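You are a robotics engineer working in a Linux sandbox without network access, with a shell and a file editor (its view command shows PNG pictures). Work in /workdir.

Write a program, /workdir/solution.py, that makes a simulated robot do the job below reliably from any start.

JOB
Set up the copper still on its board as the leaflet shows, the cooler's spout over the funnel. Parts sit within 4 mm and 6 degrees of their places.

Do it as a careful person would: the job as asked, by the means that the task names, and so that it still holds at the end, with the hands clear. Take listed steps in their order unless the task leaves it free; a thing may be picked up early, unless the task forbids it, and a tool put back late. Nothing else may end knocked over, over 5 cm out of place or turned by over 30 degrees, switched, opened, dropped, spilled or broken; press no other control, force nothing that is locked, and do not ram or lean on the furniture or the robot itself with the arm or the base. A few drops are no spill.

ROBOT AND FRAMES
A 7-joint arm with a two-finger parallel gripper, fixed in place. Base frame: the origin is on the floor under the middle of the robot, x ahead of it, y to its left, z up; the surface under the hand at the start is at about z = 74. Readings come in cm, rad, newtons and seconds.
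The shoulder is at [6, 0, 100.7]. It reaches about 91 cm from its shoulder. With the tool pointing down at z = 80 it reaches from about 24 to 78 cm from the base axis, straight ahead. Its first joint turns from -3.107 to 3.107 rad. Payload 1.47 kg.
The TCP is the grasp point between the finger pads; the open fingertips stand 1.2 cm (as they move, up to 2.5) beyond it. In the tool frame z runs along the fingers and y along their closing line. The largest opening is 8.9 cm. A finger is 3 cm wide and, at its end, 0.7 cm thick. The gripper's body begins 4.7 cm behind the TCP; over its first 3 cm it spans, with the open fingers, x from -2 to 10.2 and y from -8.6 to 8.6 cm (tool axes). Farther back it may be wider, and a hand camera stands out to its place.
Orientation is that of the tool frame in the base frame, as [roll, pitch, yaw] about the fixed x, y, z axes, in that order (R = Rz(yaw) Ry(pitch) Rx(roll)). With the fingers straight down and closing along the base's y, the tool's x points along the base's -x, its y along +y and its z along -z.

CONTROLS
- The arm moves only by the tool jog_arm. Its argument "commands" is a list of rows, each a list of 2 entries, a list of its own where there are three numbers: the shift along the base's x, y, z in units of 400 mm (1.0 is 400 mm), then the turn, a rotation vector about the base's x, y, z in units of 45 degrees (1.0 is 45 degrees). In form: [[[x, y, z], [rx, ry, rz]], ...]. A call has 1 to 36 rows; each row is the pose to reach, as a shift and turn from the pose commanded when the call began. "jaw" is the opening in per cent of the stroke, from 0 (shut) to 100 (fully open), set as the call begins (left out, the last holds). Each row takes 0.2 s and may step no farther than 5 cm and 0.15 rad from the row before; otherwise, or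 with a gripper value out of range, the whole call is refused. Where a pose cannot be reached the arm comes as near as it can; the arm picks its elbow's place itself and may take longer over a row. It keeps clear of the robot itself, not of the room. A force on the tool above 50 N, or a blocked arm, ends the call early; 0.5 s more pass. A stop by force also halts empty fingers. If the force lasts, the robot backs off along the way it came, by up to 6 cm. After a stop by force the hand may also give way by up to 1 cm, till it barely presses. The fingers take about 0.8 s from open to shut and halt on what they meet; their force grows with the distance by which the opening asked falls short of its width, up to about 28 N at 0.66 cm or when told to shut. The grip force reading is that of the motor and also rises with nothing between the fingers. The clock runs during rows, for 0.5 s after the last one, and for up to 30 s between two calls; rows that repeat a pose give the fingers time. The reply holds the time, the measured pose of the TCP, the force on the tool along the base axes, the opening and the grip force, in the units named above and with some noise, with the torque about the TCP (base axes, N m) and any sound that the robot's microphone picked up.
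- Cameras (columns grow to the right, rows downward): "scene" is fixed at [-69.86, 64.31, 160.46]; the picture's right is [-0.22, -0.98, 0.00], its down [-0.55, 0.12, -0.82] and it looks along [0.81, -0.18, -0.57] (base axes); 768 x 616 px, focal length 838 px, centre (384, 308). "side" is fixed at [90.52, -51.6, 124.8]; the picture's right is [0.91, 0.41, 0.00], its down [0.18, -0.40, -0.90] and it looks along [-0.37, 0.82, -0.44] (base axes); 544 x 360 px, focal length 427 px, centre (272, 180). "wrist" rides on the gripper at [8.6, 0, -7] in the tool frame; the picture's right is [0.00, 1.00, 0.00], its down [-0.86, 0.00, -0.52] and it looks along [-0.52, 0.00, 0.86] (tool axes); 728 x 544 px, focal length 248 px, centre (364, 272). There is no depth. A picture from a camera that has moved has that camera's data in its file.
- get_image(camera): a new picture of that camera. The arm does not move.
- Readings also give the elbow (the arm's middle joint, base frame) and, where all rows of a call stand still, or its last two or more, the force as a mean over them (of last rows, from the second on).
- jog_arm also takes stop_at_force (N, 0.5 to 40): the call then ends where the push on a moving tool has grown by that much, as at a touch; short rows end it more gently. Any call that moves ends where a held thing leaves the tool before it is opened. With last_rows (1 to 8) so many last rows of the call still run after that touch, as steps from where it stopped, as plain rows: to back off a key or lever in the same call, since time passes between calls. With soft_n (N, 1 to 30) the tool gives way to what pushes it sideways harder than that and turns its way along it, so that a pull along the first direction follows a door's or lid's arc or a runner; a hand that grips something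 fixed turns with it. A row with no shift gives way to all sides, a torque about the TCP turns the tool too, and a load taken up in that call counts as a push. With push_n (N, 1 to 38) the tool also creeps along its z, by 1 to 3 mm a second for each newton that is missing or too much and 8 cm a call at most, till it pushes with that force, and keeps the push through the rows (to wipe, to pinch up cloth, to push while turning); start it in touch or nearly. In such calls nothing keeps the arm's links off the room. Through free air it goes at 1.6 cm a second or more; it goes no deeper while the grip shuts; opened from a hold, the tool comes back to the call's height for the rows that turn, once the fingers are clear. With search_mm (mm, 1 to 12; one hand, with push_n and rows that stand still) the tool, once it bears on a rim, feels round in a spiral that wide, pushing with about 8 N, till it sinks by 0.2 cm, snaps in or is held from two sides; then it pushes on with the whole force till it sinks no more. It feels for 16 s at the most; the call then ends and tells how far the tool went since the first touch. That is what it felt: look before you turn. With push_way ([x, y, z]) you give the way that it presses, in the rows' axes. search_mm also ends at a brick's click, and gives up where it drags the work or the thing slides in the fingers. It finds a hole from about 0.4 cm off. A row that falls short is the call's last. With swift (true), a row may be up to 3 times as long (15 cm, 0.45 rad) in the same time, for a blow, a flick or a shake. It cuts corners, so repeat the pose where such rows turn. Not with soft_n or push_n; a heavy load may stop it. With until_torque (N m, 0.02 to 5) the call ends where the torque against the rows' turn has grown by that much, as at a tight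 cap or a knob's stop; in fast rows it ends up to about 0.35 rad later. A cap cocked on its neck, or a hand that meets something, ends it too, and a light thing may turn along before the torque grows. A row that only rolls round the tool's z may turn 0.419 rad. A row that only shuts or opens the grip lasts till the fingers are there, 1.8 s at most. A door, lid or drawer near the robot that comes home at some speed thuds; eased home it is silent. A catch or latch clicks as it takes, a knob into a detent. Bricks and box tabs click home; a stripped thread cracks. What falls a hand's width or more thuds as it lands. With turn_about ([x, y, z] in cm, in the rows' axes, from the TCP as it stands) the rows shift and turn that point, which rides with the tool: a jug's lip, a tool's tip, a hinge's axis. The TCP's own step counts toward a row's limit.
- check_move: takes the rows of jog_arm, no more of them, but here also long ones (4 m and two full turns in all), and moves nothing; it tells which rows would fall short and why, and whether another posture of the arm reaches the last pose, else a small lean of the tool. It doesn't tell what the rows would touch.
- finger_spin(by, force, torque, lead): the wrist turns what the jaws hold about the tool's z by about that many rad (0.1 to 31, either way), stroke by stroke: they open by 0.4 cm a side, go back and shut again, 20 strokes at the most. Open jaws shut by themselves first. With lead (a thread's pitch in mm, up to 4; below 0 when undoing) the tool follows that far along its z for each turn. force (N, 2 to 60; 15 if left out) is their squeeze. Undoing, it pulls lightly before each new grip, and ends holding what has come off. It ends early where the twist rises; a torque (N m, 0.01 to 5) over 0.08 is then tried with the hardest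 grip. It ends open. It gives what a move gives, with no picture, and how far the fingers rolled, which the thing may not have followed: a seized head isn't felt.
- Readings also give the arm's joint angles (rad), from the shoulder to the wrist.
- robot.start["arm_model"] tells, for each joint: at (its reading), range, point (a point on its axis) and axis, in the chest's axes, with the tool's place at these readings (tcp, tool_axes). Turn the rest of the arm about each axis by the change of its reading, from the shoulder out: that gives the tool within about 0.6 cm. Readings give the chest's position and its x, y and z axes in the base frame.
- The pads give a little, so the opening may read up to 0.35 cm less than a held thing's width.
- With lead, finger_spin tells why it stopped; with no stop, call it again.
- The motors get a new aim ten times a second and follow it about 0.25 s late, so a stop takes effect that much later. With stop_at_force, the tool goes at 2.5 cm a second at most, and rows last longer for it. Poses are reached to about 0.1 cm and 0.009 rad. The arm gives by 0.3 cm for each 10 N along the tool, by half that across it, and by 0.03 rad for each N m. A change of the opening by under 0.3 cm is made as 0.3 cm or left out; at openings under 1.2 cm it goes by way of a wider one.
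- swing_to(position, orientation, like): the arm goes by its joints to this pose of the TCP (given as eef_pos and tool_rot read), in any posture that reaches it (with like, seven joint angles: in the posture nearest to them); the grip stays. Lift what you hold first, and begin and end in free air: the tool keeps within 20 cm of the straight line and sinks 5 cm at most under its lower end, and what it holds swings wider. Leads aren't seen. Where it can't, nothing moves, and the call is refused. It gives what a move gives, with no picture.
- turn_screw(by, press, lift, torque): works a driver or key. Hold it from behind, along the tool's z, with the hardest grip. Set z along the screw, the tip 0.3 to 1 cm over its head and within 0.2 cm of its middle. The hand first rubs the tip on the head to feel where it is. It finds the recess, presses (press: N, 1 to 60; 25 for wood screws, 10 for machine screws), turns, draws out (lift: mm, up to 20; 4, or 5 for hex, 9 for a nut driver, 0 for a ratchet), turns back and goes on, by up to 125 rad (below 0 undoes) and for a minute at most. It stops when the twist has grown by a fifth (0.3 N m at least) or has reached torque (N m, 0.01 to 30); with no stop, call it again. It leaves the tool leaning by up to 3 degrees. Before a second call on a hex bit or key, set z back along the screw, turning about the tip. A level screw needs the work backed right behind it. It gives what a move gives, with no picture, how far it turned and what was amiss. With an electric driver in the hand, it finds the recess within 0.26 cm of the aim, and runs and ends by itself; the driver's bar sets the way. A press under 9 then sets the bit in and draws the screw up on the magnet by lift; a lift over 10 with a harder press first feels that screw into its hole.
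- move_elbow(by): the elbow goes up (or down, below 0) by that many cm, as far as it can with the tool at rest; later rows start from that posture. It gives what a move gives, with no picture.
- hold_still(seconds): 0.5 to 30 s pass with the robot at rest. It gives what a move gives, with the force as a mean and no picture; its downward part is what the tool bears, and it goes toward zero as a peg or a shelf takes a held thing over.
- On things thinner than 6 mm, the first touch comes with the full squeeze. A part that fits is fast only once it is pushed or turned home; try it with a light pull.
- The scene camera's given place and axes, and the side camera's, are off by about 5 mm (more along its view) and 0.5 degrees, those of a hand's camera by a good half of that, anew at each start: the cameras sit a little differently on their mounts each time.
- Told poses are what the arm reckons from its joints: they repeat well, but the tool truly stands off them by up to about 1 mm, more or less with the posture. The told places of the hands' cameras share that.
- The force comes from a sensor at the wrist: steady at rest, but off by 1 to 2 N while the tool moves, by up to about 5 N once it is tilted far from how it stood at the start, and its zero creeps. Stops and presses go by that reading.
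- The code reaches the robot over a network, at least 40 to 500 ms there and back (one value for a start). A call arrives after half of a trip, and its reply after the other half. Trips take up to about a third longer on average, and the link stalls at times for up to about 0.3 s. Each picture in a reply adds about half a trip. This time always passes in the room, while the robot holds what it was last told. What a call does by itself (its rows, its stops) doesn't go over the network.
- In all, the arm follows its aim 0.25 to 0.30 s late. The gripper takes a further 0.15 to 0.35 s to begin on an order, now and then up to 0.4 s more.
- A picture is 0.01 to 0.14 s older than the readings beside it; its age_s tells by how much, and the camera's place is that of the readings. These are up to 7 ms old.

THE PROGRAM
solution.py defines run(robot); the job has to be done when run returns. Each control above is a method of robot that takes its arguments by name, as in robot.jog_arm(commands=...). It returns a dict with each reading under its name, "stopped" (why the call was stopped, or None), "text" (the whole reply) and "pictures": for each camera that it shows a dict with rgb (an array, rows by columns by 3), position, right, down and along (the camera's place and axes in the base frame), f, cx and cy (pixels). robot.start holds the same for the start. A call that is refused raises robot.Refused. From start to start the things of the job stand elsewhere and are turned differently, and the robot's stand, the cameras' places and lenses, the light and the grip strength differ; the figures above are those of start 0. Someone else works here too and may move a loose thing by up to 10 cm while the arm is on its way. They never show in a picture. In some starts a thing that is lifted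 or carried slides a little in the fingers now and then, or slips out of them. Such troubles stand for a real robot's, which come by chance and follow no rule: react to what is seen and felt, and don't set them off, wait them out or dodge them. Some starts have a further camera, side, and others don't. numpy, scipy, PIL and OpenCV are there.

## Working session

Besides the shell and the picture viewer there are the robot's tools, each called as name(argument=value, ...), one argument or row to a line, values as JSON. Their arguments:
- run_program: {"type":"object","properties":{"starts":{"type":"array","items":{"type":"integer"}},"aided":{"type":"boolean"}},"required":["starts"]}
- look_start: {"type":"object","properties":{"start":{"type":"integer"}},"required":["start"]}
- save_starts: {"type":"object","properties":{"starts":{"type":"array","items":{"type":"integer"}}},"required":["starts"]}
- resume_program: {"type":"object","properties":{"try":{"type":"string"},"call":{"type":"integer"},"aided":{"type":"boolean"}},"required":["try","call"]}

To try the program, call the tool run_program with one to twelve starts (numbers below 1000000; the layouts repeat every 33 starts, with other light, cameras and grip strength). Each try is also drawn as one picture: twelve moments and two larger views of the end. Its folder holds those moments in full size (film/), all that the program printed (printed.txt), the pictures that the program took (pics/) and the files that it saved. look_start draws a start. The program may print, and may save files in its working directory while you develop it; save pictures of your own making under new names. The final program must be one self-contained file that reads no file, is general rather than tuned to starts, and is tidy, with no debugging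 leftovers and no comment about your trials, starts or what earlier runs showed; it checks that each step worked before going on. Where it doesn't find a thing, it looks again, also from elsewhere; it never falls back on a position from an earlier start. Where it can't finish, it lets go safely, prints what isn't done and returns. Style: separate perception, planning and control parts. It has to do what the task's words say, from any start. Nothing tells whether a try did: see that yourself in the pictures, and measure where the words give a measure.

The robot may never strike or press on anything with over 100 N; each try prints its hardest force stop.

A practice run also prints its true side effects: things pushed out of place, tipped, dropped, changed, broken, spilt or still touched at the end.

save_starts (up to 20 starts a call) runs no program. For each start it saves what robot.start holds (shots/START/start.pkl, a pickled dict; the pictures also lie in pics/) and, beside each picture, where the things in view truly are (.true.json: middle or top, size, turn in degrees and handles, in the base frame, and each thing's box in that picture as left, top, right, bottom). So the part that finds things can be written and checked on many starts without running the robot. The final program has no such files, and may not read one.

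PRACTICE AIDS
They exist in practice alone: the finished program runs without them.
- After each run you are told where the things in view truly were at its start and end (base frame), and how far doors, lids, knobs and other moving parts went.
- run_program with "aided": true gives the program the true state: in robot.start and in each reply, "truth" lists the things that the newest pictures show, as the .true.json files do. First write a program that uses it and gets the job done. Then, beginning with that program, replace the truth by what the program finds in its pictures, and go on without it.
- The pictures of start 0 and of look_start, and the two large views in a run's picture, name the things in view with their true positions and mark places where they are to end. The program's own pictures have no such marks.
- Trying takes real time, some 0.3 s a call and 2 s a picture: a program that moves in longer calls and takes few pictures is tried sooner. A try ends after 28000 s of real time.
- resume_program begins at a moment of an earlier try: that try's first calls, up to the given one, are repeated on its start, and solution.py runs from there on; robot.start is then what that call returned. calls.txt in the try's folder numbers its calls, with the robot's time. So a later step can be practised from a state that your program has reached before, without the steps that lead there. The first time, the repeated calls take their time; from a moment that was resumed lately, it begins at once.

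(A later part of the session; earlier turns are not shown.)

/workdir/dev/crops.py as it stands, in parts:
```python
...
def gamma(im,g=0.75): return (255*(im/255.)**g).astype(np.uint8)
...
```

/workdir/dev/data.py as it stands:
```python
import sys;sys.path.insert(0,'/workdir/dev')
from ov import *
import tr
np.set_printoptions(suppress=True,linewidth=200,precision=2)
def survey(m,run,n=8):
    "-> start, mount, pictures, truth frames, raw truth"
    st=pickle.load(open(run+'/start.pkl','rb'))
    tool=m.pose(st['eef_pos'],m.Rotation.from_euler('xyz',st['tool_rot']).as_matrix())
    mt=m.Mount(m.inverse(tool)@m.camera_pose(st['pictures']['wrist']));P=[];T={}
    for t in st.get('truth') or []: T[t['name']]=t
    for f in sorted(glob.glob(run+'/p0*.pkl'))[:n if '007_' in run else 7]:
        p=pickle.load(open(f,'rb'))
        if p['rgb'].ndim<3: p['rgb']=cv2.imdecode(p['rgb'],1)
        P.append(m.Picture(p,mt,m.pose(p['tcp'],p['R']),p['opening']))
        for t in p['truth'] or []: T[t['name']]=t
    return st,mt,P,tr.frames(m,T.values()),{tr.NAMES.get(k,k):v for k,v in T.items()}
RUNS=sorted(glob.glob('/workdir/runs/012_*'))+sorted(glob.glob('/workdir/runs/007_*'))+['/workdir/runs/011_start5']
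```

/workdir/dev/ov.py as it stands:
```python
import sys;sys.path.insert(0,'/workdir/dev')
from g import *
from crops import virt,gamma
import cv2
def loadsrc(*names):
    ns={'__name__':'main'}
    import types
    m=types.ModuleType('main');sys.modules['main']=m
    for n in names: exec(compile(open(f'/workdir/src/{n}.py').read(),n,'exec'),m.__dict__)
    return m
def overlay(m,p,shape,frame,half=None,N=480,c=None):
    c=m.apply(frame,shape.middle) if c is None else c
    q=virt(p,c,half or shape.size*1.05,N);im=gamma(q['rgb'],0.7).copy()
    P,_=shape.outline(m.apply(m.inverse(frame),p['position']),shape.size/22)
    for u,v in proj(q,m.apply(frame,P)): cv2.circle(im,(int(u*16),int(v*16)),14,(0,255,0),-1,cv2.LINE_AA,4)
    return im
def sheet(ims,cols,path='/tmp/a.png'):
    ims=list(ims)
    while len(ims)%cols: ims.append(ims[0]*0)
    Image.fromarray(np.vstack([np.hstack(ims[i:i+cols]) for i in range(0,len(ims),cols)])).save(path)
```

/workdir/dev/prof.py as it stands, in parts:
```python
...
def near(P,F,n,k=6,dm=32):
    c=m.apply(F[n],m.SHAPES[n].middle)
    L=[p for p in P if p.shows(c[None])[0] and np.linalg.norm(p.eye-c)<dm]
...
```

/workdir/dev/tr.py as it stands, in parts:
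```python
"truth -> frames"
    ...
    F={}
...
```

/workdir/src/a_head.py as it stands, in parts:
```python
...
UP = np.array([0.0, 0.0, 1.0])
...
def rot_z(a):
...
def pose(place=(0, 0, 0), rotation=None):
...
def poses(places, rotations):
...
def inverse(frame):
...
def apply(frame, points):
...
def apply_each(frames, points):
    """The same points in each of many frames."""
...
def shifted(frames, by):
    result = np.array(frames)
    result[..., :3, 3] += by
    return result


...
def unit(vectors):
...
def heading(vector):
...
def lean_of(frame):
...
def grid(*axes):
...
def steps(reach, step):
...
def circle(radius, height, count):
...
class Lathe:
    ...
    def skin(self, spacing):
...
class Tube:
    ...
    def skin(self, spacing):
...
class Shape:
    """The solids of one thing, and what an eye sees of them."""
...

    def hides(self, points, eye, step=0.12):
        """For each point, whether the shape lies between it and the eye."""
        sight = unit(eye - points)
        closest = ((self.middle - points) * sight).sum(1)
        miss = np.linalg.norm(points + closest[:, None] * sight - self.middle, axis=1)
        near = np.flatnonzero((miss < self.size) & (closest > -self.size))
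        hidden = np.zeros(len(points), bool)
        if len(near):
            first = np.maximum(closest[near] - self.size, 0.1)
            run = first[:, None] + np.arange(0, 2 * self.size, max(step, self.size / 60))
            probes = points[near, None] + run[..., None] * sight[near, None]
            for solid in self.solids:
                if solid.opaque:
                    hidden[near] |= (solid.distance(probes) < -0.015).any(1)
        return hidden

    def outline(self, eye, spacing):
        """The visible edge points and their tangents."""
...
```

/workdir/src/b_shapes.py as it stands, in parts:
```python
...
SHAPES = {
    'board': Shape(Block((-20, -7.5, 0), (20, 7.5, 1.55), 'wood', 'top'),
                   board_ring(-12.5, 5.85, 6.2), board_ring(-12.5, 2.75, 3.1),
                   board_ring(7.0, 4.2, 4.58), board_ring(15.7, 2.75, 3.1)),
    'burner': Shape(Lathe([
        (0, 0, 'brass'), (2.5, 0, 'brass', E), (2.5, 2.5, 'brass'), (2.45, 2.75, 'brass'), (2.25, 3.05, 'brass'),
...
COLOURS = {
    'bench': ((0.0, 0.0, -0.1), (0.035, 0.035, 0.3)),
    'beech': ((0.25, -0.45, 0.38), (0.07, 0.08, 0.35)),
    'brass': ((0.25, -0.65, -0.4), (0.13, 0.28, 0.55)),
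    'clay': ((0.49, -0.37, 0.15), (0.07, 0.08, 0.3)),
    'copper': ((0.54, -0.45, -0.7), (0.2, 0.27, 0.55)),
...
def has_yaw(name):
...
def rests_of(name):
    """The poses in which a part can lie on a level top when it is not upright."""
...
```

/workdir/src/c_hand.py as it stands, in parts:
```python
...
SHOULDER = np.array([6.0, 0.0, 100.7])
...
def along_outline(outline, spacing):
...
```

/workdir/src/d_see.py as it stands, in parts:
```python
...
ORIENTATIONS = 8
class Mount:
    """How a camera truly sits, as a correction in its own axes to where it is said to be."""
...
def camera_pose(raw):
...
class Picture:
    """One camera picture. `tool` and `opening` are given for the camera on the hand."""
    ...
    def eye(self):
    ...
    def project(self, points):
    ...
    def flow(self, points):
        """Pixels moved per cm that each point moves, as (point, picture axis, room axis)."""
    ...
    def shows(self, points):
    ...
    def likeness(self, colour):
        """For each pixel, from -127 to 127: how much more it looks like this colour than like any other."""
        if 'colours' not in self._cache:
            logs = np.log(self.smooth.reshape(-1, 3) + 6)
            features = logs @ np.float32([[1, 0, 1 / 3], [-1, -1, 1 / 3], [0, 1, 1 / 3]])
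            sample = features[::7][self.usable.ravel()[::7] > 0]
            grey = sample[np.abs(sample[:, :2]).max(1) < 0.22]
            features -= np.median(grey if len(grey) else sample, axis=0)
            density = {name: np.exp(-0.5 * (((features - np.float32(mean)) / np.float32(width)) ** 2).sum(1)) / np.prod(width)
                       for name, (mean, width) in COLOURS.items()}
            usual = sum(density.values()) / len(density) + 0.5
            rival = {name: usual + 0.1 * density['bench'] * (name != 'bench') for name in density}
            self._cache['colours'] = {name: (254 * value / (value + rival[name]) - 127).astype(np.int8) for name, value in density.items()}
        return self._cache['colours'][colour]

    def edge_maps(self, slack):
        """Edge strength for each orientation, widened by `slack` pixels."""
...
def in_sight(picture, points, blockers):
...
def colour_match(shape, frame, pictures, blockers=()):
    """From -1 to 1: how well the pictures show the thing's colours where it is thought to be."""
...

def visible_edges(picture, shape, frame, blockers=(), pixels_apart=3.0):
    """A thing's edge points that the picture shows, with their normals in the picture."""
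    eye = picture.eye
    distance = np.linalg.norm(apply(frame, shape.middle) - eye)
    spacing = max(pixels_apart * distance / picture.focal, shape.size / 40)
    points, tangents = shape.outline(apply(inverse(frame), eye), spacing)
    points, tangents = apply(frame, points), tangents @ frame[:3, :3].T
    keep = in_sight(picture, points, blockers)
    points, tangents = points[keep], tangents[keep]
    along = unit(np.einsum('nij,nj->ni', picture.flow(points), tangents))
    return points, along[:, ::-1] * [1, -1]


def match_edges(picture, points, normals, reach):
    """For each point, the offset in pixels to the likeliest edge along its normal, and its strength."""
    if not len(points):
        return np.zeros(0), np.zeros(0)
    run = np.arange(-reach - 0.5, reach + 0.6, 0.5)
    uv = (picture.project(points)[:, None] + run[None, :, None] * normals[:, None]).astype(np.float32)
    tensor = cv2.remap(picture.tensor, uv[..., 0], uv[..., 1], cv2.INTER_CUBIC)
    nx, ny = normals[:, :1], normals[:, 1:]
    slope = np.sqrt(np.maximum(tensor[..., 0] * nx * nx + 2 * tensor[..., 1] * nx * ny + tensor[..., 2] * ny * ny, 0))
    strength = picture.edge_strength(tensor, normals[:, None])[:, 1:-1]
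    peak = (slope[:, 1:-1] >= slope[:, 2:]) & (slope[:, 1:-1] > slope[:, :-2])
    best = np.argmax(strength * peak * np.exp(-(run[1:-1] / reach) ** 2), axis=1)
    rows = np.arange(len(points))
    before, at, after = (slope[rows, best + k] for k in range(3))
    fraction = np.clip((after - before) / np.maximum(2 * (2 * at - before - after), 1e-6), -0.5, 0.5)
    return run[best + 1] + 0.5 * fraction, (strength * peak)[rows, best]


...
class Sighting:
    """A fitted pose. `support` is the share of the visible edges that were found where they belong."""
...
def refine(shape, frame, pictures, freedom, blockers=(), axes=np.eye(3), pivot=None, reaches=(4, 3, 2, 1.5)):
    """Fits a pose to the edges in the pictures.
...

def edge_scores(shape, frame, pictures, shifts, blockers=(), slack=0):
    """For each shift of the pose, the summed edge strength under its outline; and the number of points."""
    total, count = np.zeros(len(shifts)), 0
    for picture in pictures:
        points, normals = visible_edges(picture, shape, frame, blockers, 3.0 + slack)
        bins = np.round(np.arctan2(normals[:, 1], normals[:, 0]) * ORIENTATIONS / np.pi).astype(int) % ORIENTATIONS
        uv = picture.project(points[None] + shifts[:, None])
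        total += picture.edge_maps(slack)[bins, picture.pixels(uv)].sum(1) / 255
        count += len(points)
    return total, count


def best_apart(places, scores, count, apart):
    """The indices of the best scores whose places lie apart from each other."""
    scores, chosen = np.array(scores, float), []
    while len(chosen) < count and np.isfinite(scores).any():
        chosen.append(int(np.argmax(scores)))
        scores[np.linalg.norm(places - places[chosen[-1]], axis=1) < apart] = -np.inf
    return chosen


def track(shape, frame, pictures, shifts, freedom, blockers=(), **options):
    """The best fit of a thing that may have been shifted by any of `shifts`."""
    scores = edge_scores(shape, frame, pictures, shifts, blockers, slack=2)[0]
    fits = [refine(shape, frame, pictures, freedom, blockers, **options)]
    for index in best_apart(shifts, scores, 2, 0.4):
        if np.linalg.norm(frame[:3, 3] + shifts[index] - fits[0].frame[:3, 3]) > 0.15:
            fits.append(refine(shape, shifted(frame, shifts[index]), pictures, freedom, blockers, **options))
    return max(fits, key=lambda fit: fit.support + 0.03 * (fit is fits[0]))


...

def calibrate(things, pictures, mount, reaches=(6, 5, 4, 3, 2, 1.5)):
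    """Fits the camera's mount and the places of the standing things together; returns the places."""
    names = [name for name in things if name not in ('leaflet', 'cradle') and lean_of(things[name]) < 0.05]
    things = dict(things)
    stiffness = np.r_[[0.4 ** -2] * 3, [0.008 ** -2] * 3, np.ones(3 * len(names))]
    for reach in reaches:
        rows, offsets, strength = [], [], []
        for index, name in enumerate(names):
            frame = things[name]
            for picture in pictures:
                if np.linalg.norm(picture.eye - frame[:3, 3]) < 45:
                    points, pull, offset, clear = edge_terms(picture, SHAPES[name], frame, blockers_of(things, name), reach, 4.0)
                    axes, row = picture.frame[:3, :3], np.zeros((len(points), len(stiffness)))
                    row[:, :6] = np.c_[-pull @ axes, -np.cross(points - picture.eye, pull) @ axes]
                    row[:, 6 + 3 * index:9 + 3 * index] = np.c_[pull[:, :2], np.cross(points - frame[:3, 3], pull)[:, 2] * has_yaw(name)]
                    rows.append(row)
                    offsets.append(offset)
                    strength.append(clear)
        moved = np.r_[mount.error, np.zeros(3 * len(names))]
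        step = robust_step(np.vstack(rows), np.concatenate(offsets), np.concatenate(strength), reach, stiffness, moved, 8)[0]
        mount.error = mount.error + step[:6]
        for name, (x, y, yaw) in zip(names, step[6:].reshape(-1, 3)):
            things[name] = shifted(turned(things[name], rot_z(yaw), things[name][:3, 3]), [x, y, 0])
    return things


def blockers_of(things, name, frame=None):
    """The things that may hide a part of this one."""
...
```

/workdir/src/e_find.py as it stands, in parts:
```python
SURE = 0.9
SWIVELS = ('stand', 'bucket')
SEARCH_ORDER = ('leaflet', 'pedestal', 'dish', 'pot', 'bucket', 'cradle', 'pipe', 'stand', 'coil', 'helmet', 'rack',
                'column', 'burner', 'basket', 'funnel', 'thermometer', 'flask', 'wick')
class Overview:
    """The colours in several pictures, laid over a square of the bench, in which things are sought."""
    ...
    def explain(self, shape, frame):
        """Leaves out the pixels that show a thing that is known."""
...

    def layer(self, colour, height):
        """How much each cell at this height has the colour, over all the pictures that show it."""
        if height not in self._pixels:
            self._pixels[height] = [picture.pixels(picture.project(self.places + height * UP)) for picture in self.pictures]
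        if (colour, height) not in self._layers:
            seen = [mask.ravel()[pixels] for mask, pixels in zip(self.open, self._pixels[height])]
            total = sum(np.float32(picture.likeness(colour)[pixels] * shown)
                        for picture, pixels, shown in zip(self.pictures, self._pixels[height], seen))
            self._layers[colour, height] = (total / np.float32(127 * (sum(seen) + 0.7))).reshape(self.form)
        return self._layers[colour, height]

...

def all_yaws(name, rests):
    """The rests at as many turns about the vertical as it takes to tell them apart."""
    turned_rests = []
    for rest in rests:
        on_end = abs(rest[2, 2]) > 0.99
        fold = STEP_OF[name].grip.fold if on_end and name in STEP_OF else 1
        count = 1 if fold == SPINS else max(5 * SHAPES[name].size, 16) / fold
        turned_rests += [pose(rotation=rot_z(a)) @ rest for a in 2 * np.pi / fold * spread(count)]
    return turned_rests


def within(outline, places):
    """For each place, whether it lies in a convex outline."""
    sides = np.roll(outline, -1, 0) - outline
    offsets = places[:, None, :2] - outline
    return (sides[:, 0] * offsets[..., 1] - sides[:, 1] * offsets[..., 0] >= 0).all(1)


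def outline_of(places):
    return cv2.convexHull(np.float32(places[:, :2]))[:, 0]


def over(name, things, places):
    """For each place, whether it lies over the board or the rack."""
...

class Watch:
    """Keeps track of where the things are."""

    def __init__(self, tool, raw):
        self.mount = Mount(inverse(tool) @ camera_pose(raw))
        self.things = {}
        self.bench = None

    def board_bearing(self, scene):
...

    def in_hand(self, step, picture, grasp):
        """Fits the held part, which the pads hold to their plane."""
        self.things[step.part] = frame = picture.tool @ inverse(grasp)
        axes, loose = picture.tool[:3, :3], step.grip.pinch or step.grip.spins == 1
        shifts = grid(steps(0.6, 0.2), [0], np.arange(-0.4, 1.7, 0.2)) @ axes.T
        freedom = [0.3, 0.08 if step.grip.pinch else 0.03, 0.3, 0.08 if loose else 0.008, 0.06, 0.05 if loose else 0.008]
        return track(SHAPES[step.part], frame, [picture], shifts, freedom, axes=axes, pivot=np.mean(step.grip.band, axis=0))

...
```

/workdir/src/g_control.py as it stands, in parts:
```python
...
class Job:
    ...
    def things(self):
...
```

View /tmp/012_start83.png

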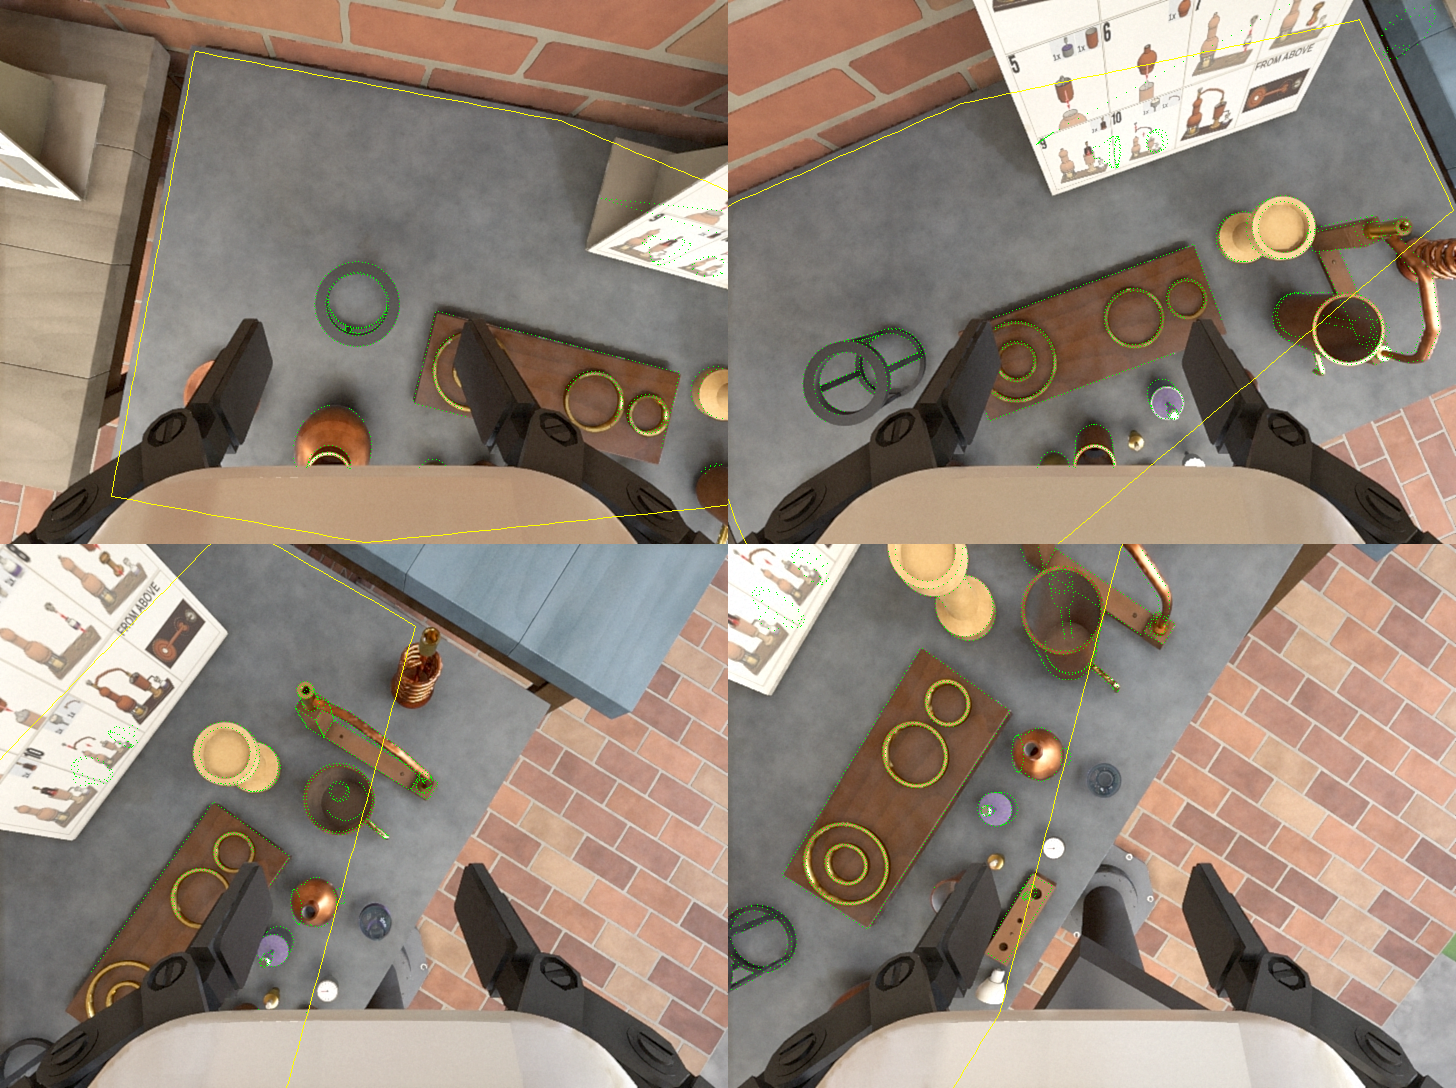

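```bash
cd /workdir; python3 - <<'E'
s=open('src/d_see.py').read()
a=s.index("            density = {name");b=s.index("        return self._cache['colours'][colour]")
s=s[:a]+'''            near = {name: np.exp(-0.5 * (((features - np.float32(mean)) / np.float32(width)) ** 2).sum(1))
                    for name, (mean, width) in COLOURS.items()}
            rival = {name: 0.03 + 0.8 * near['bench'] * (name != 'bench') for name in near}
            self._cache['colours'] = {name: (254 * value / (value + rival[name]) - 127).astype(np.int8) for name, value in near.items()}
'''+s[b:]
s=s.replace("how much more it looks like this colour than like any other","how much it looks like this colour and unlike the bench")
a=s.index("def visible_edges(");b=s.index("def match_edges(")
s=s[:a]+'''def edge_points(picture, shape, frame, blockers, pixels_apart):
    """A thing's edge points that the picture shows and their tangents, in the thing's own frame."""
    distance = np.linalg.norm(apply(frame, shape.middle) - picture.eye)
    spacing = max(pixels_apart * distance / picture.focal, shape.size / 40)
    points, tangents = shape.outline(apply(inverse(frame), picture.eye), spacing)
    keep = in_sight(picture, apply(frame, points), blockers)
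    return points[keep], tangents[keep]


def visible_edges(picture, shape, frame, blockers=(), pixels_apart=3.0):
    """A thing's edge points that the picture shows, with their normals in the picture."""
    points, tangents = edge_points(picture, shape, frame, blockers, pixels_apart)
    points = apply(frame, points)
    along = unit(np.einsum('nij,nj->ni', picture.flow(points), tangents @ frame[:3, :3].T))
    return points, along[:, ::-1] * [1, -1]


'''+s[b:]
a=s.index("def edge_scores(");b=s.index("def best_apart(")
s=s[:a]+'''def edge_scores(shape, frame, pictures, options, blockers=(), slack=0):
    """For each of the poses near `frame`, the summed edge strength under the thing's outline."""
    total = np.zeros(len(options))
    for picture in pictures:
        points, tangents = edge_points(picture, shape, frame, blockers, 3.0 + slack)
        uv = picture.project(apply_each(options, points))
        along = picture.project(apply_each(options, points + 0.1 * tangents)) - uv
        bins = np.round(np.arctan2(-along[..., 0], along[..., 1]) * ORIENTATIONS / np.pi).astype(int) % ORIENTATIONS
        total += picture.edge_maps(slack)[bins, picture.pixels(uv)].sum(1) / 255
    return total


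'''+s[b:]
a=s.index("def track(");b=s.index("def calibrate(")
s=s[:a]+'''def track(shape, frame, pictures, options, freedom, blockers=(), **more):
    """The best fit of a thing that may have moved from `frame` to any of the poses `options`."""
    scores = edge_scores(shape, frame, pictures, options, blockers, slack=2)
    fits = [refine(shape, frame, pictures, freedom, blockers, **more)]
    marks = shape.marks(options)
    for index in best_apart(marks, scores, 2, 0.4):
        if all(np.linalg.norm(marks[index] - shape.marks(fit.frame)) > 0.2 for fit in fits):
            fits.append(refine(shape, options[index], pictures, freedom, blockers, **more))
    return max(fits, key=lambda fit: fit.support + 0.03 * (fit is fits[0]))


def swivel(shape, frame, pictures, blockers=()):
    """The turn of a nearly round thing about its own axis at which its legs or spout fit the pictures best."""
    body, limbs = (Shape(*[solid for solid in shape.solids if isinstance(solid, Lathe) == kind]) for kind in (True, False))
    options = frame @ poses(np.zeros((61, 3)), [rot_z(a) for a in np.linspace(-0.36, 0.36, 61)])
    scores = sum(edge_scores(limbs, frame, pictures, options, [*blockers, (body, frame)], slack) for slack in (0, 2))
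    return options[np.argmax(scores)] if scores.max() > 0 else frame


'''+s[b:]
open('src/d_see.py','w').write(s)

s=open('src/a_head.py').read()
s=s.replace('''    result = np.array(frames)
    result[..., :3, 3] += by
''','''    result = np.array(frames) + np.zeros(np.shape(by)[:-1] + (1, 1))
    result[..., :3, 3] += by
''')
s=s.replace('''    def hides(self''','''    def marks(self, frames):
        """Numbers that differ between two poses by about as far as the shape's points do."""
        return np.concatenate([apply_each(frames, self.middle[None])[..., 0, :],
                               0.6 * self.size * frames[..., :3, 0], 0.4 * self.size * frames[..., :3, 2]], axis=-1)

    def hides(self''')
open('src/a_head.py','w').write(s)

s=open('src/e_find.py').read()
a=s.index("    def layer(");b=s.index("def all_yaws(")
s=s[:a]+'''    def _samples(self, colour, height):
        """For each picture and each cell at this height: the likeness to the colour, and whether it is shown."""
        if height not in self._pixels:
            self._pixels[height] = [picture.pixels(picture.project(self.places + height * UP)) for picture in self.pictures]
        pixels = self._pixels[height]
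        return (np.float32([picture.likeness(colour)[at] for picture, at in zip(self.pictures, pixels)]) / 127,
                np.float32([mask.ravel()[at] for mask, at in zip(self.open, pixels)]))

    def layer(self, colour, height):
        """How much each cell at this height has the colour, over all the pictures that show it."""
        if (colour, height) not in self._layers:
            likeness, shown = self._samples(colour, height)
            self._layers[colour, height] = ((likeness * shown).sum(0) / (shown.sum(0) + 0.7)).reshape(self.form)
        return self._layers[colour, height]

    def floor_layer(self, floor):
        """How much each cell looks like bare bench or board, in the picture that shows it barest."""
        if floor not in self._layers:
            likeness, shown = self._samples('wood' if floor > 1 else 'bench', floor)
            self._layers[floor] = (np.where(shown, likeness, -1).max(0) * shown.any(0)).reshape(self.form)
        return self._layers[floor]

    def _mean_over(self, layers, offsets):
        """For each cell, the mean of the layers at these offsets from it."""
        total = np.zeros(self.form, np.float32)
        rows, cols = self.form
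        for layer, (i, j) in zip(layers, np.round(offsets[:, :2] / self.cell).astype(int)):
            if abs(i) < rows and abs(j) < cols:
                total[max(-i, 0):rows - max(i, 0), max(-j, 0):cols - max(j, 0)] += \\
                    layer[max(i, 0):rows + min(i, 0), max(j, 0):cols + min(j, 0)]
        return total.ravel() / len(offsets)

    def scores(self, shape, rest, floor):
        """How well the colours fit a thing that rests like this, with its middle over each cell and bare floor round it."""
        points, normals, colours = shape.skin(shape.grain)
        outer = (normals @ rest[2, :3] > -0.3) & ~shape.hides(points + 0.1 * normals, apply(inverse(rest), 200 * UP), 0.3)
        points = apply(rest, points) - apply(rest, shape.middle) * [1, 1, 0]
        heights = np.round((points[outer, 2] + floor) / 0.7) * 0.7
        inside = self._mean_over([self.layer(*key) for key in zip(colours[outer], heights)], points[outer])
        foot = outline_of((points[points[:, 2] < 8, None] + circle(1.0, 0, 8)).reshape(-1, 3))
        halo = along_outline(foot, shape.grain)
        return inside + 0.5 * self._mean_over([self.floor_layer(floor)] * len(halo), halo)

    def candidates(self, shape, rests, floors, count):
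        """The likeliest poses. `floors` is the height of what a thing would rest on in each cell, or NaN."""
        found = []
        for floor in np.unique(floors[np.isfinite(floors)]):
            for rest in rests:
                scores = np.where(floors == floor, self.scores(shape, rest, floor), -np.inf)
                centred = shifted(rest, floor * UP - apply(rest, shape.middle) * [1, 1, 0])
                found += [(scores[index], shifted(centred, self.places[index])) for index in best_apart(self.places, scores, 3, 3.0)]
        scores, frames = np.array([f[0] for f in found]), np.array([f[1] for f in found])
        return [found[index] for index in best_apart(shape.marks(frames), scores, count, 1.0 + 0.3 * shape.size)]


'''+s[b:]
a=s.index("def within(");b=s.index("def outline_of(")
s=s[:a]+s[b:]
a=s.index("class Watch:");b=s.index("    def in_hand(")
s=s[:a]+'''def in_range(places):
    return np.abs(np.linalg.norm(places[:, :2] - SHOULDER[:2], axis=1) - 60) < 46


class Watch:
    """Keeps track of where the things are."""

    def __init__(self, tool, raw):
        self.mount = Mount(inverse(tool) @ camera_pose(raw))
        self.things = {}

    def board_bearing(self, scene):
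        """Roughly where the board lies, as seen from the shoulder."""
        overview = Overview([Picture(scene, Mount())], SHOULDER, 95, 1.0)
        floors = np.where(in_range(overview.places), 0, np.nan)
        frame = overview.candidates(SHAPES['board'], all_yaws('board', [np.eye(4)])[::2], floors, 1)[0][1]
        return heading(frame[:3, 3] - SHOULDER)

    def fit(self, name, frame, pictures, reach=1.2):
        """Fits a thing near this pose, resting as the pose has it."""
        shape, blockers = SHAPES[name], blockers_of(self.things, name, frame)
        pictures = best_views(pictures, shape, frame)
        tipped = 0.08 * (0.05 < lean_of(frame) < 3.1)
        freedom = [0.3, 0.3, 0.02 + tipped, tipped, tipped, 0.1 * (has_yaw(name) or tipped > 0)]
        sighting = track(shape, frame, pictures, shifted(frame, grid(steps(reach, 0.2), steps(reach, 0.2), [0])), freedom, blockers)
        if name in SWIVELS:
            sighting = refine(shape, swivel(shape, sighting.frame, pictures, blockers), pictures, freedom, blockers, reaches=(2, 1.5))
        sighting.colour = colour_match(shape, sighting.frame, pictures, blockers)
        return sighting

    def follow(self, name, pictures, reach=1.2):
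        return self.fit(name, self.things[name], pictures, reach)

    def is_free(self, name, frame):
        """Whether no other thing takes up the room of this one."""
        points = apply(frame, SHAPES[name].skin(1.0)[0])
        return all(SHAPES[other].distance(apply(inverse(place), points)).min() > -0.6
                   for other, place in self.things.items() if other not in (name, 'board', 'rack', 'cradle', 'leaflet'))

    def seek(self, name, overview, rests, on_board=False):
        """The best sighting of a thing anywhere in the overview, in any of these rests."""
        places = overview.places
        floors = np.where(over('board', self.things, places), 1.55 if on_board else np.nan, 0.4 * over('rack', self.things, places))
        floors[~in_range(places)] = np.nan
        candidates = overview.candidates(SHAPES[name], all_yaws(name, rests), floors, 6)
        sightings = [Sighting(np.eye(4), 0.0, 0)]
        for score, frame in candidates:
            if score > candidates[0][0] - (0.03 if max(s.score for s in sightings) > SURE else 0.25):
                sighting = self.fit(name, frame, overview.pictures)
                sighting.coarse = score
                if self.is_free(name, sighting.frame):
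                    sightings.append(sighting)
        self.last = sightings;self.cands=candidates
        return max(sightings, key=lambda sighting: sighting.score)

'''+s[b:]
s=s.replace('''def in_range(''','''def best_views(pictures, shape, frame, count=4):
    """The pictures that show the most of a thing."""
    points = apply(frame, shape.skin(2 * shape.grain)[0])
    return sorted(pictures, key=lambda picture: -picture.shows(points).mean() / np.linalg.norm(picture.eye - frame[:3, 3]))[:count]


def in_range(''')
s=s.replace("grid(steps(0.6, 0.2), [0], np.arange(-0.4, 1.7, 0.2)) @ axes.T","shifted(frame, grid(steps(0.6, 0.2), [0], np.arange(-0.4, 1.7, 0.2)) @ axes.T)")
s=s.replace("""('leaflet', 'pedestal', 'dish', 'pot', 'bucket', 'cradle', 'pipe', 'stand', 'coil', 'helmet', 'rack',""","""('board', 'pedestal', 'dish', 'pot', 'bucket', 'stand', 'leaflet', 'cradle', 'pipe', 'coil', 'helmet', 'rack',""")
open('src/e_find.py','w').write(s)
E
cat > dev/t2.py <<'E'
from data import *
import time
m=loadsrc('a_head','b_shapes','c_hand','d_see','e_find')
def derr(n,f,T):
    if n=='cradle': n='pipe'
    if n not in T: return None
    t=T[n];return round(float(np.linalg.norm(m.apply(f,[2.3*(n=='bucket'),0,t['size'][2]/2])-t['centre'])),1)
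for r in RUNS:
    if not any(a in r for a in sys.argv[1:]): continue
    st,mt,P,F,T=survey(m,r);t=time.time();print(r[-11:])
    w=m.Watch(np.eye(4),st['pictures']['wrist']);w.mount=mt
    az=m.heading(F['board'][:3,3]-m.SHOULDER);mid=m.SHOULDER+55*np.array([np.cos(az),np.sin(az),0])
    ov=m.Overview(P,mid,66,1.0)
    for n in m.SEARCH_ORDER:
        t=time.time()
        if n=='pipe': s=w.fit(n,w.things['cradle'],P);w.last=[s]
        else: s=w.seek(n,ov,[m.pose(.4*m.UP*(n=='cradle'))]+(m.rests_of(n) if n in('wick','funnel') else []))
        w.things[n]=s.frame
        if n!='cradle': ov.explain(m.SHAPES[n],s.frame)
        L=sorted(w.last,key=lambda x:-x.score)
        print('  %-11s %.0fs'%(n,time.time()-t),' | '.join('%.2f s%.2f c%.2f k%.2f e%s l%.0f'%(x.score,x.support,x.colour,getattr(x,'coarse',0),derr(n,x.frame,T),np.degrees(m.lean_of(x.frame))) for x in L[:2] if x.count),'  far',max([round(float(c),2) for c,f in w.cands if np.linalg.norm(f[:2,3]-s.frame[:2,3])>6],default=''))
        if n=='pipe':
            w.things=m.calibrate(w.things,P,mt);print(' mount',mt.error[:3],np.degrees(mt.error[3:]))
            ov=m.Overview(P,mid,66,0.5)
            for k,f in w.things.items(): ov.explain(m.SHAPES[k],f)
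    w.things=m.calibrate(w.things,P,mt);print(' mount',mt.error[:3],np.degrees(mt.error[3:]))
    ims=[]
    for p in P[:6]:
        im=gamma(p.rgb,.8).copy()
        for n,f in w.things.items():
            for u,v in p.project(m.visible_edges(p,m.SHAPES[n],f)[0]): cv2.circle(im,(int(u),int(v)),n=='leaflet',(0,255,0),-1)
        ims.append(im)
    sheet(ims[:4],2,'/tmp/%s.png'%r.split('/')[-1])
E
sed -i "s/n=='leaflet',(0/int(n=='leaflet')*2,(0/" dev/t2.py
cd dev; (OMP_NUM_THREADS=1 python3 t2.py 012_start67 > /tmp/o1 2>&1 &  OMP_NUM_THREADS=1 python3 t2.py 012_start83 > /tmp/o2 2>&1; wait); cat /tmp/o1 /tmp/o2
```

```text
012_start67
  board       8s 0.97 s0.56 c0.68 k0.78 e0.2 l0 | 0.59 s0.24 c0.58 k0.77 e0.3 l0   far 0.11
  pedestal    0s 1.03 s0.55 c0.80 k0.82 e0.3 l0   far 0.45
  dish        0s 1.04 s0.61 c0.71 k0.73 e0.1 l0   far 
  pot         1s 0.82 s0.51 c0.52 k0.58 e0.1 l0 | 0.47 s0.17 c0.50 k0.69 e57.1 l0   far 0.69
  bucket      1s 1.10 s0.64 c0.76 k0.74 e0.1 l0   far 
  stand       12s 0.73 s0.53 c0.33 k0.51 e0.3 l0 | 0.61 s0.46 c0.25 k0.54 e0.3 l0   far 0.34
  leaflet     6s 0.28 s0.20 c0.14 k0.47 eNone l0 | 0.17 s0.13 c0.06 k0.43 eNone l0   far 0.43
  cradle      3s 0.87 s0.57 c0.50 k0.61 e0.3 l0 | 0.67 s0.47 c0.34 k0.45 e0.3 l0   far 0.32
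  pipe        0s 0.80 s0.57 c0.39 k0.00 e0.3 l0   far 0.32
 mount [-0.15  0.05  0.34] [-0.2   0.15  0.07]
  coil        2s 0.90 s0.66 c0.40 k0.77 e0.1 l0 | 0.31 s0.21 c0.18 k0.70 e19.7 l0   far 0.7
  helmet      0s 0.98 s0.61 c0.62 k0.76 e0.2 l0   far 0.57
  rack        2s 0.73 s0.61 c0.21 k0.21 eNone l0 | 0.73 s0.61 c0.21 k0.21 eNone l0   far 0.39
  column      1s 1.21 s0.82 c0.65 k0.69 e0.2 l0   far 0.52
  burner      0s 1.12 s0.72 c0.68 k0.86 e0.2 l0   far 0.55
  basket      0s 1.10 s0.68 c0.71 k0.54 e0.1 l0   far 0.48
  funnel      1s 1.10 s0.78 c0.53 k0.93 e0.1 l0   far 
  thermometer 0s 0.96 s0.54 c0.70 k0.92 e0.1 l0   far 0.6
  flask       0s 0.99 s0.65 c0.57 k0.67 e0.1 l0   far 0.44
  wick        3s 0.53 s0.26 c0.45 k0.59 e57.2 l122 | 0.52 s0.24 c0.47 k0.67 e57.2 l180   far 0.67
 mount [-0.14  0.08  0.38] [-0.12  0.16  0.06]
012_start83
  board       11s 0.96 s0.54 c0.70 k0.72 e0.3 l0 | 0.60 s0.24 c0.60 k0.70 e0.1 l0   far 0.12
  pedestal    0s 1.10 s0.64 c0.75 k0.80 e0.3 l0   far 0.25
  dish        0s 1.11 s0.80 c0.53 k0.49 e0.4 l0   far 
  pot         1s 0.87 s0.51 c0.59 k0.49 e0.0 l0 | 0.51 s0.19 c0.53 k0.57 e63.9 l0   far 0.71
  bucket      2s 0.92 s0.55 c0.62 k0.62 e4.1 l0 | 0.91 s0.55 c0.59 k0.65 e4.4 l0   far 
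  stand       4s 0.89 s0.63 c0.43 k0.59 e0.3 l0   far 0.29
  leaflet     3s 1.05 s0.63 c0.70 k0.55 eNone l0   far 0.49
  cradle      3s 0.79 s0.52 c0.45 k0.48 e0.3 l0 | 0.61 s0.37 c0.40 k0.24 e78.3 l0   far 0.24
  pipe        0s 0.78 s0.57 c0.35 k0.00 e0.3 l0   far 0.24
 mount [-0.09 -0.17 -0.37] [ 0.04  0.08 -0.06]
  coil        1s 0.91 s0.62 c0.49 k0.57 e0.2 l0 | 0.36 s0.24 c0.20 k0.73 e37.1 l0   far 0.73
  helmet      1s 1.02 s0.64 c0.63 k0.70 e0.2 l0   far 0.58
  rack        2s 0.55 s0.46 c0.15 k0.51 eNone l0 | 0.55 s0.46 c0.15 k0.51 eNone l0   far 0.22
  column      1s 1.24 s0.87 c0.62 k0.57 e0.0 l0   far 0.44
  burner      0s 1.07 s0.68 c0.65 k0.78 e0.0 l0   far 0.36
  basket      1s 1.08 s0.70 c0.63 k0.57 e0.1 l0   far 0.54
  funnel      2s 0.85 s0.58 c0.45 k0.79 e0.1 l68 | 0.47 s0.25 c0.36 k0.80 e0.8 l67   far 
  thermometer 0s 1.05 s0.68 c0.63 k0.90 e0.1 l0   far 0.65
  flask       0s 1.11 s0.71 c0.67 k0.64 e0.2 l0   far 0.44
  wick        5s 0.81 s0.58 c0.38 k0.64 e0.1 l0 | 0.63 s0.42 c0.36 k0.69 e0.2 l180   far 0.56
 mount [-0.12 -0.16 -0.37] [ 0.08  0.11 -0.04]
```

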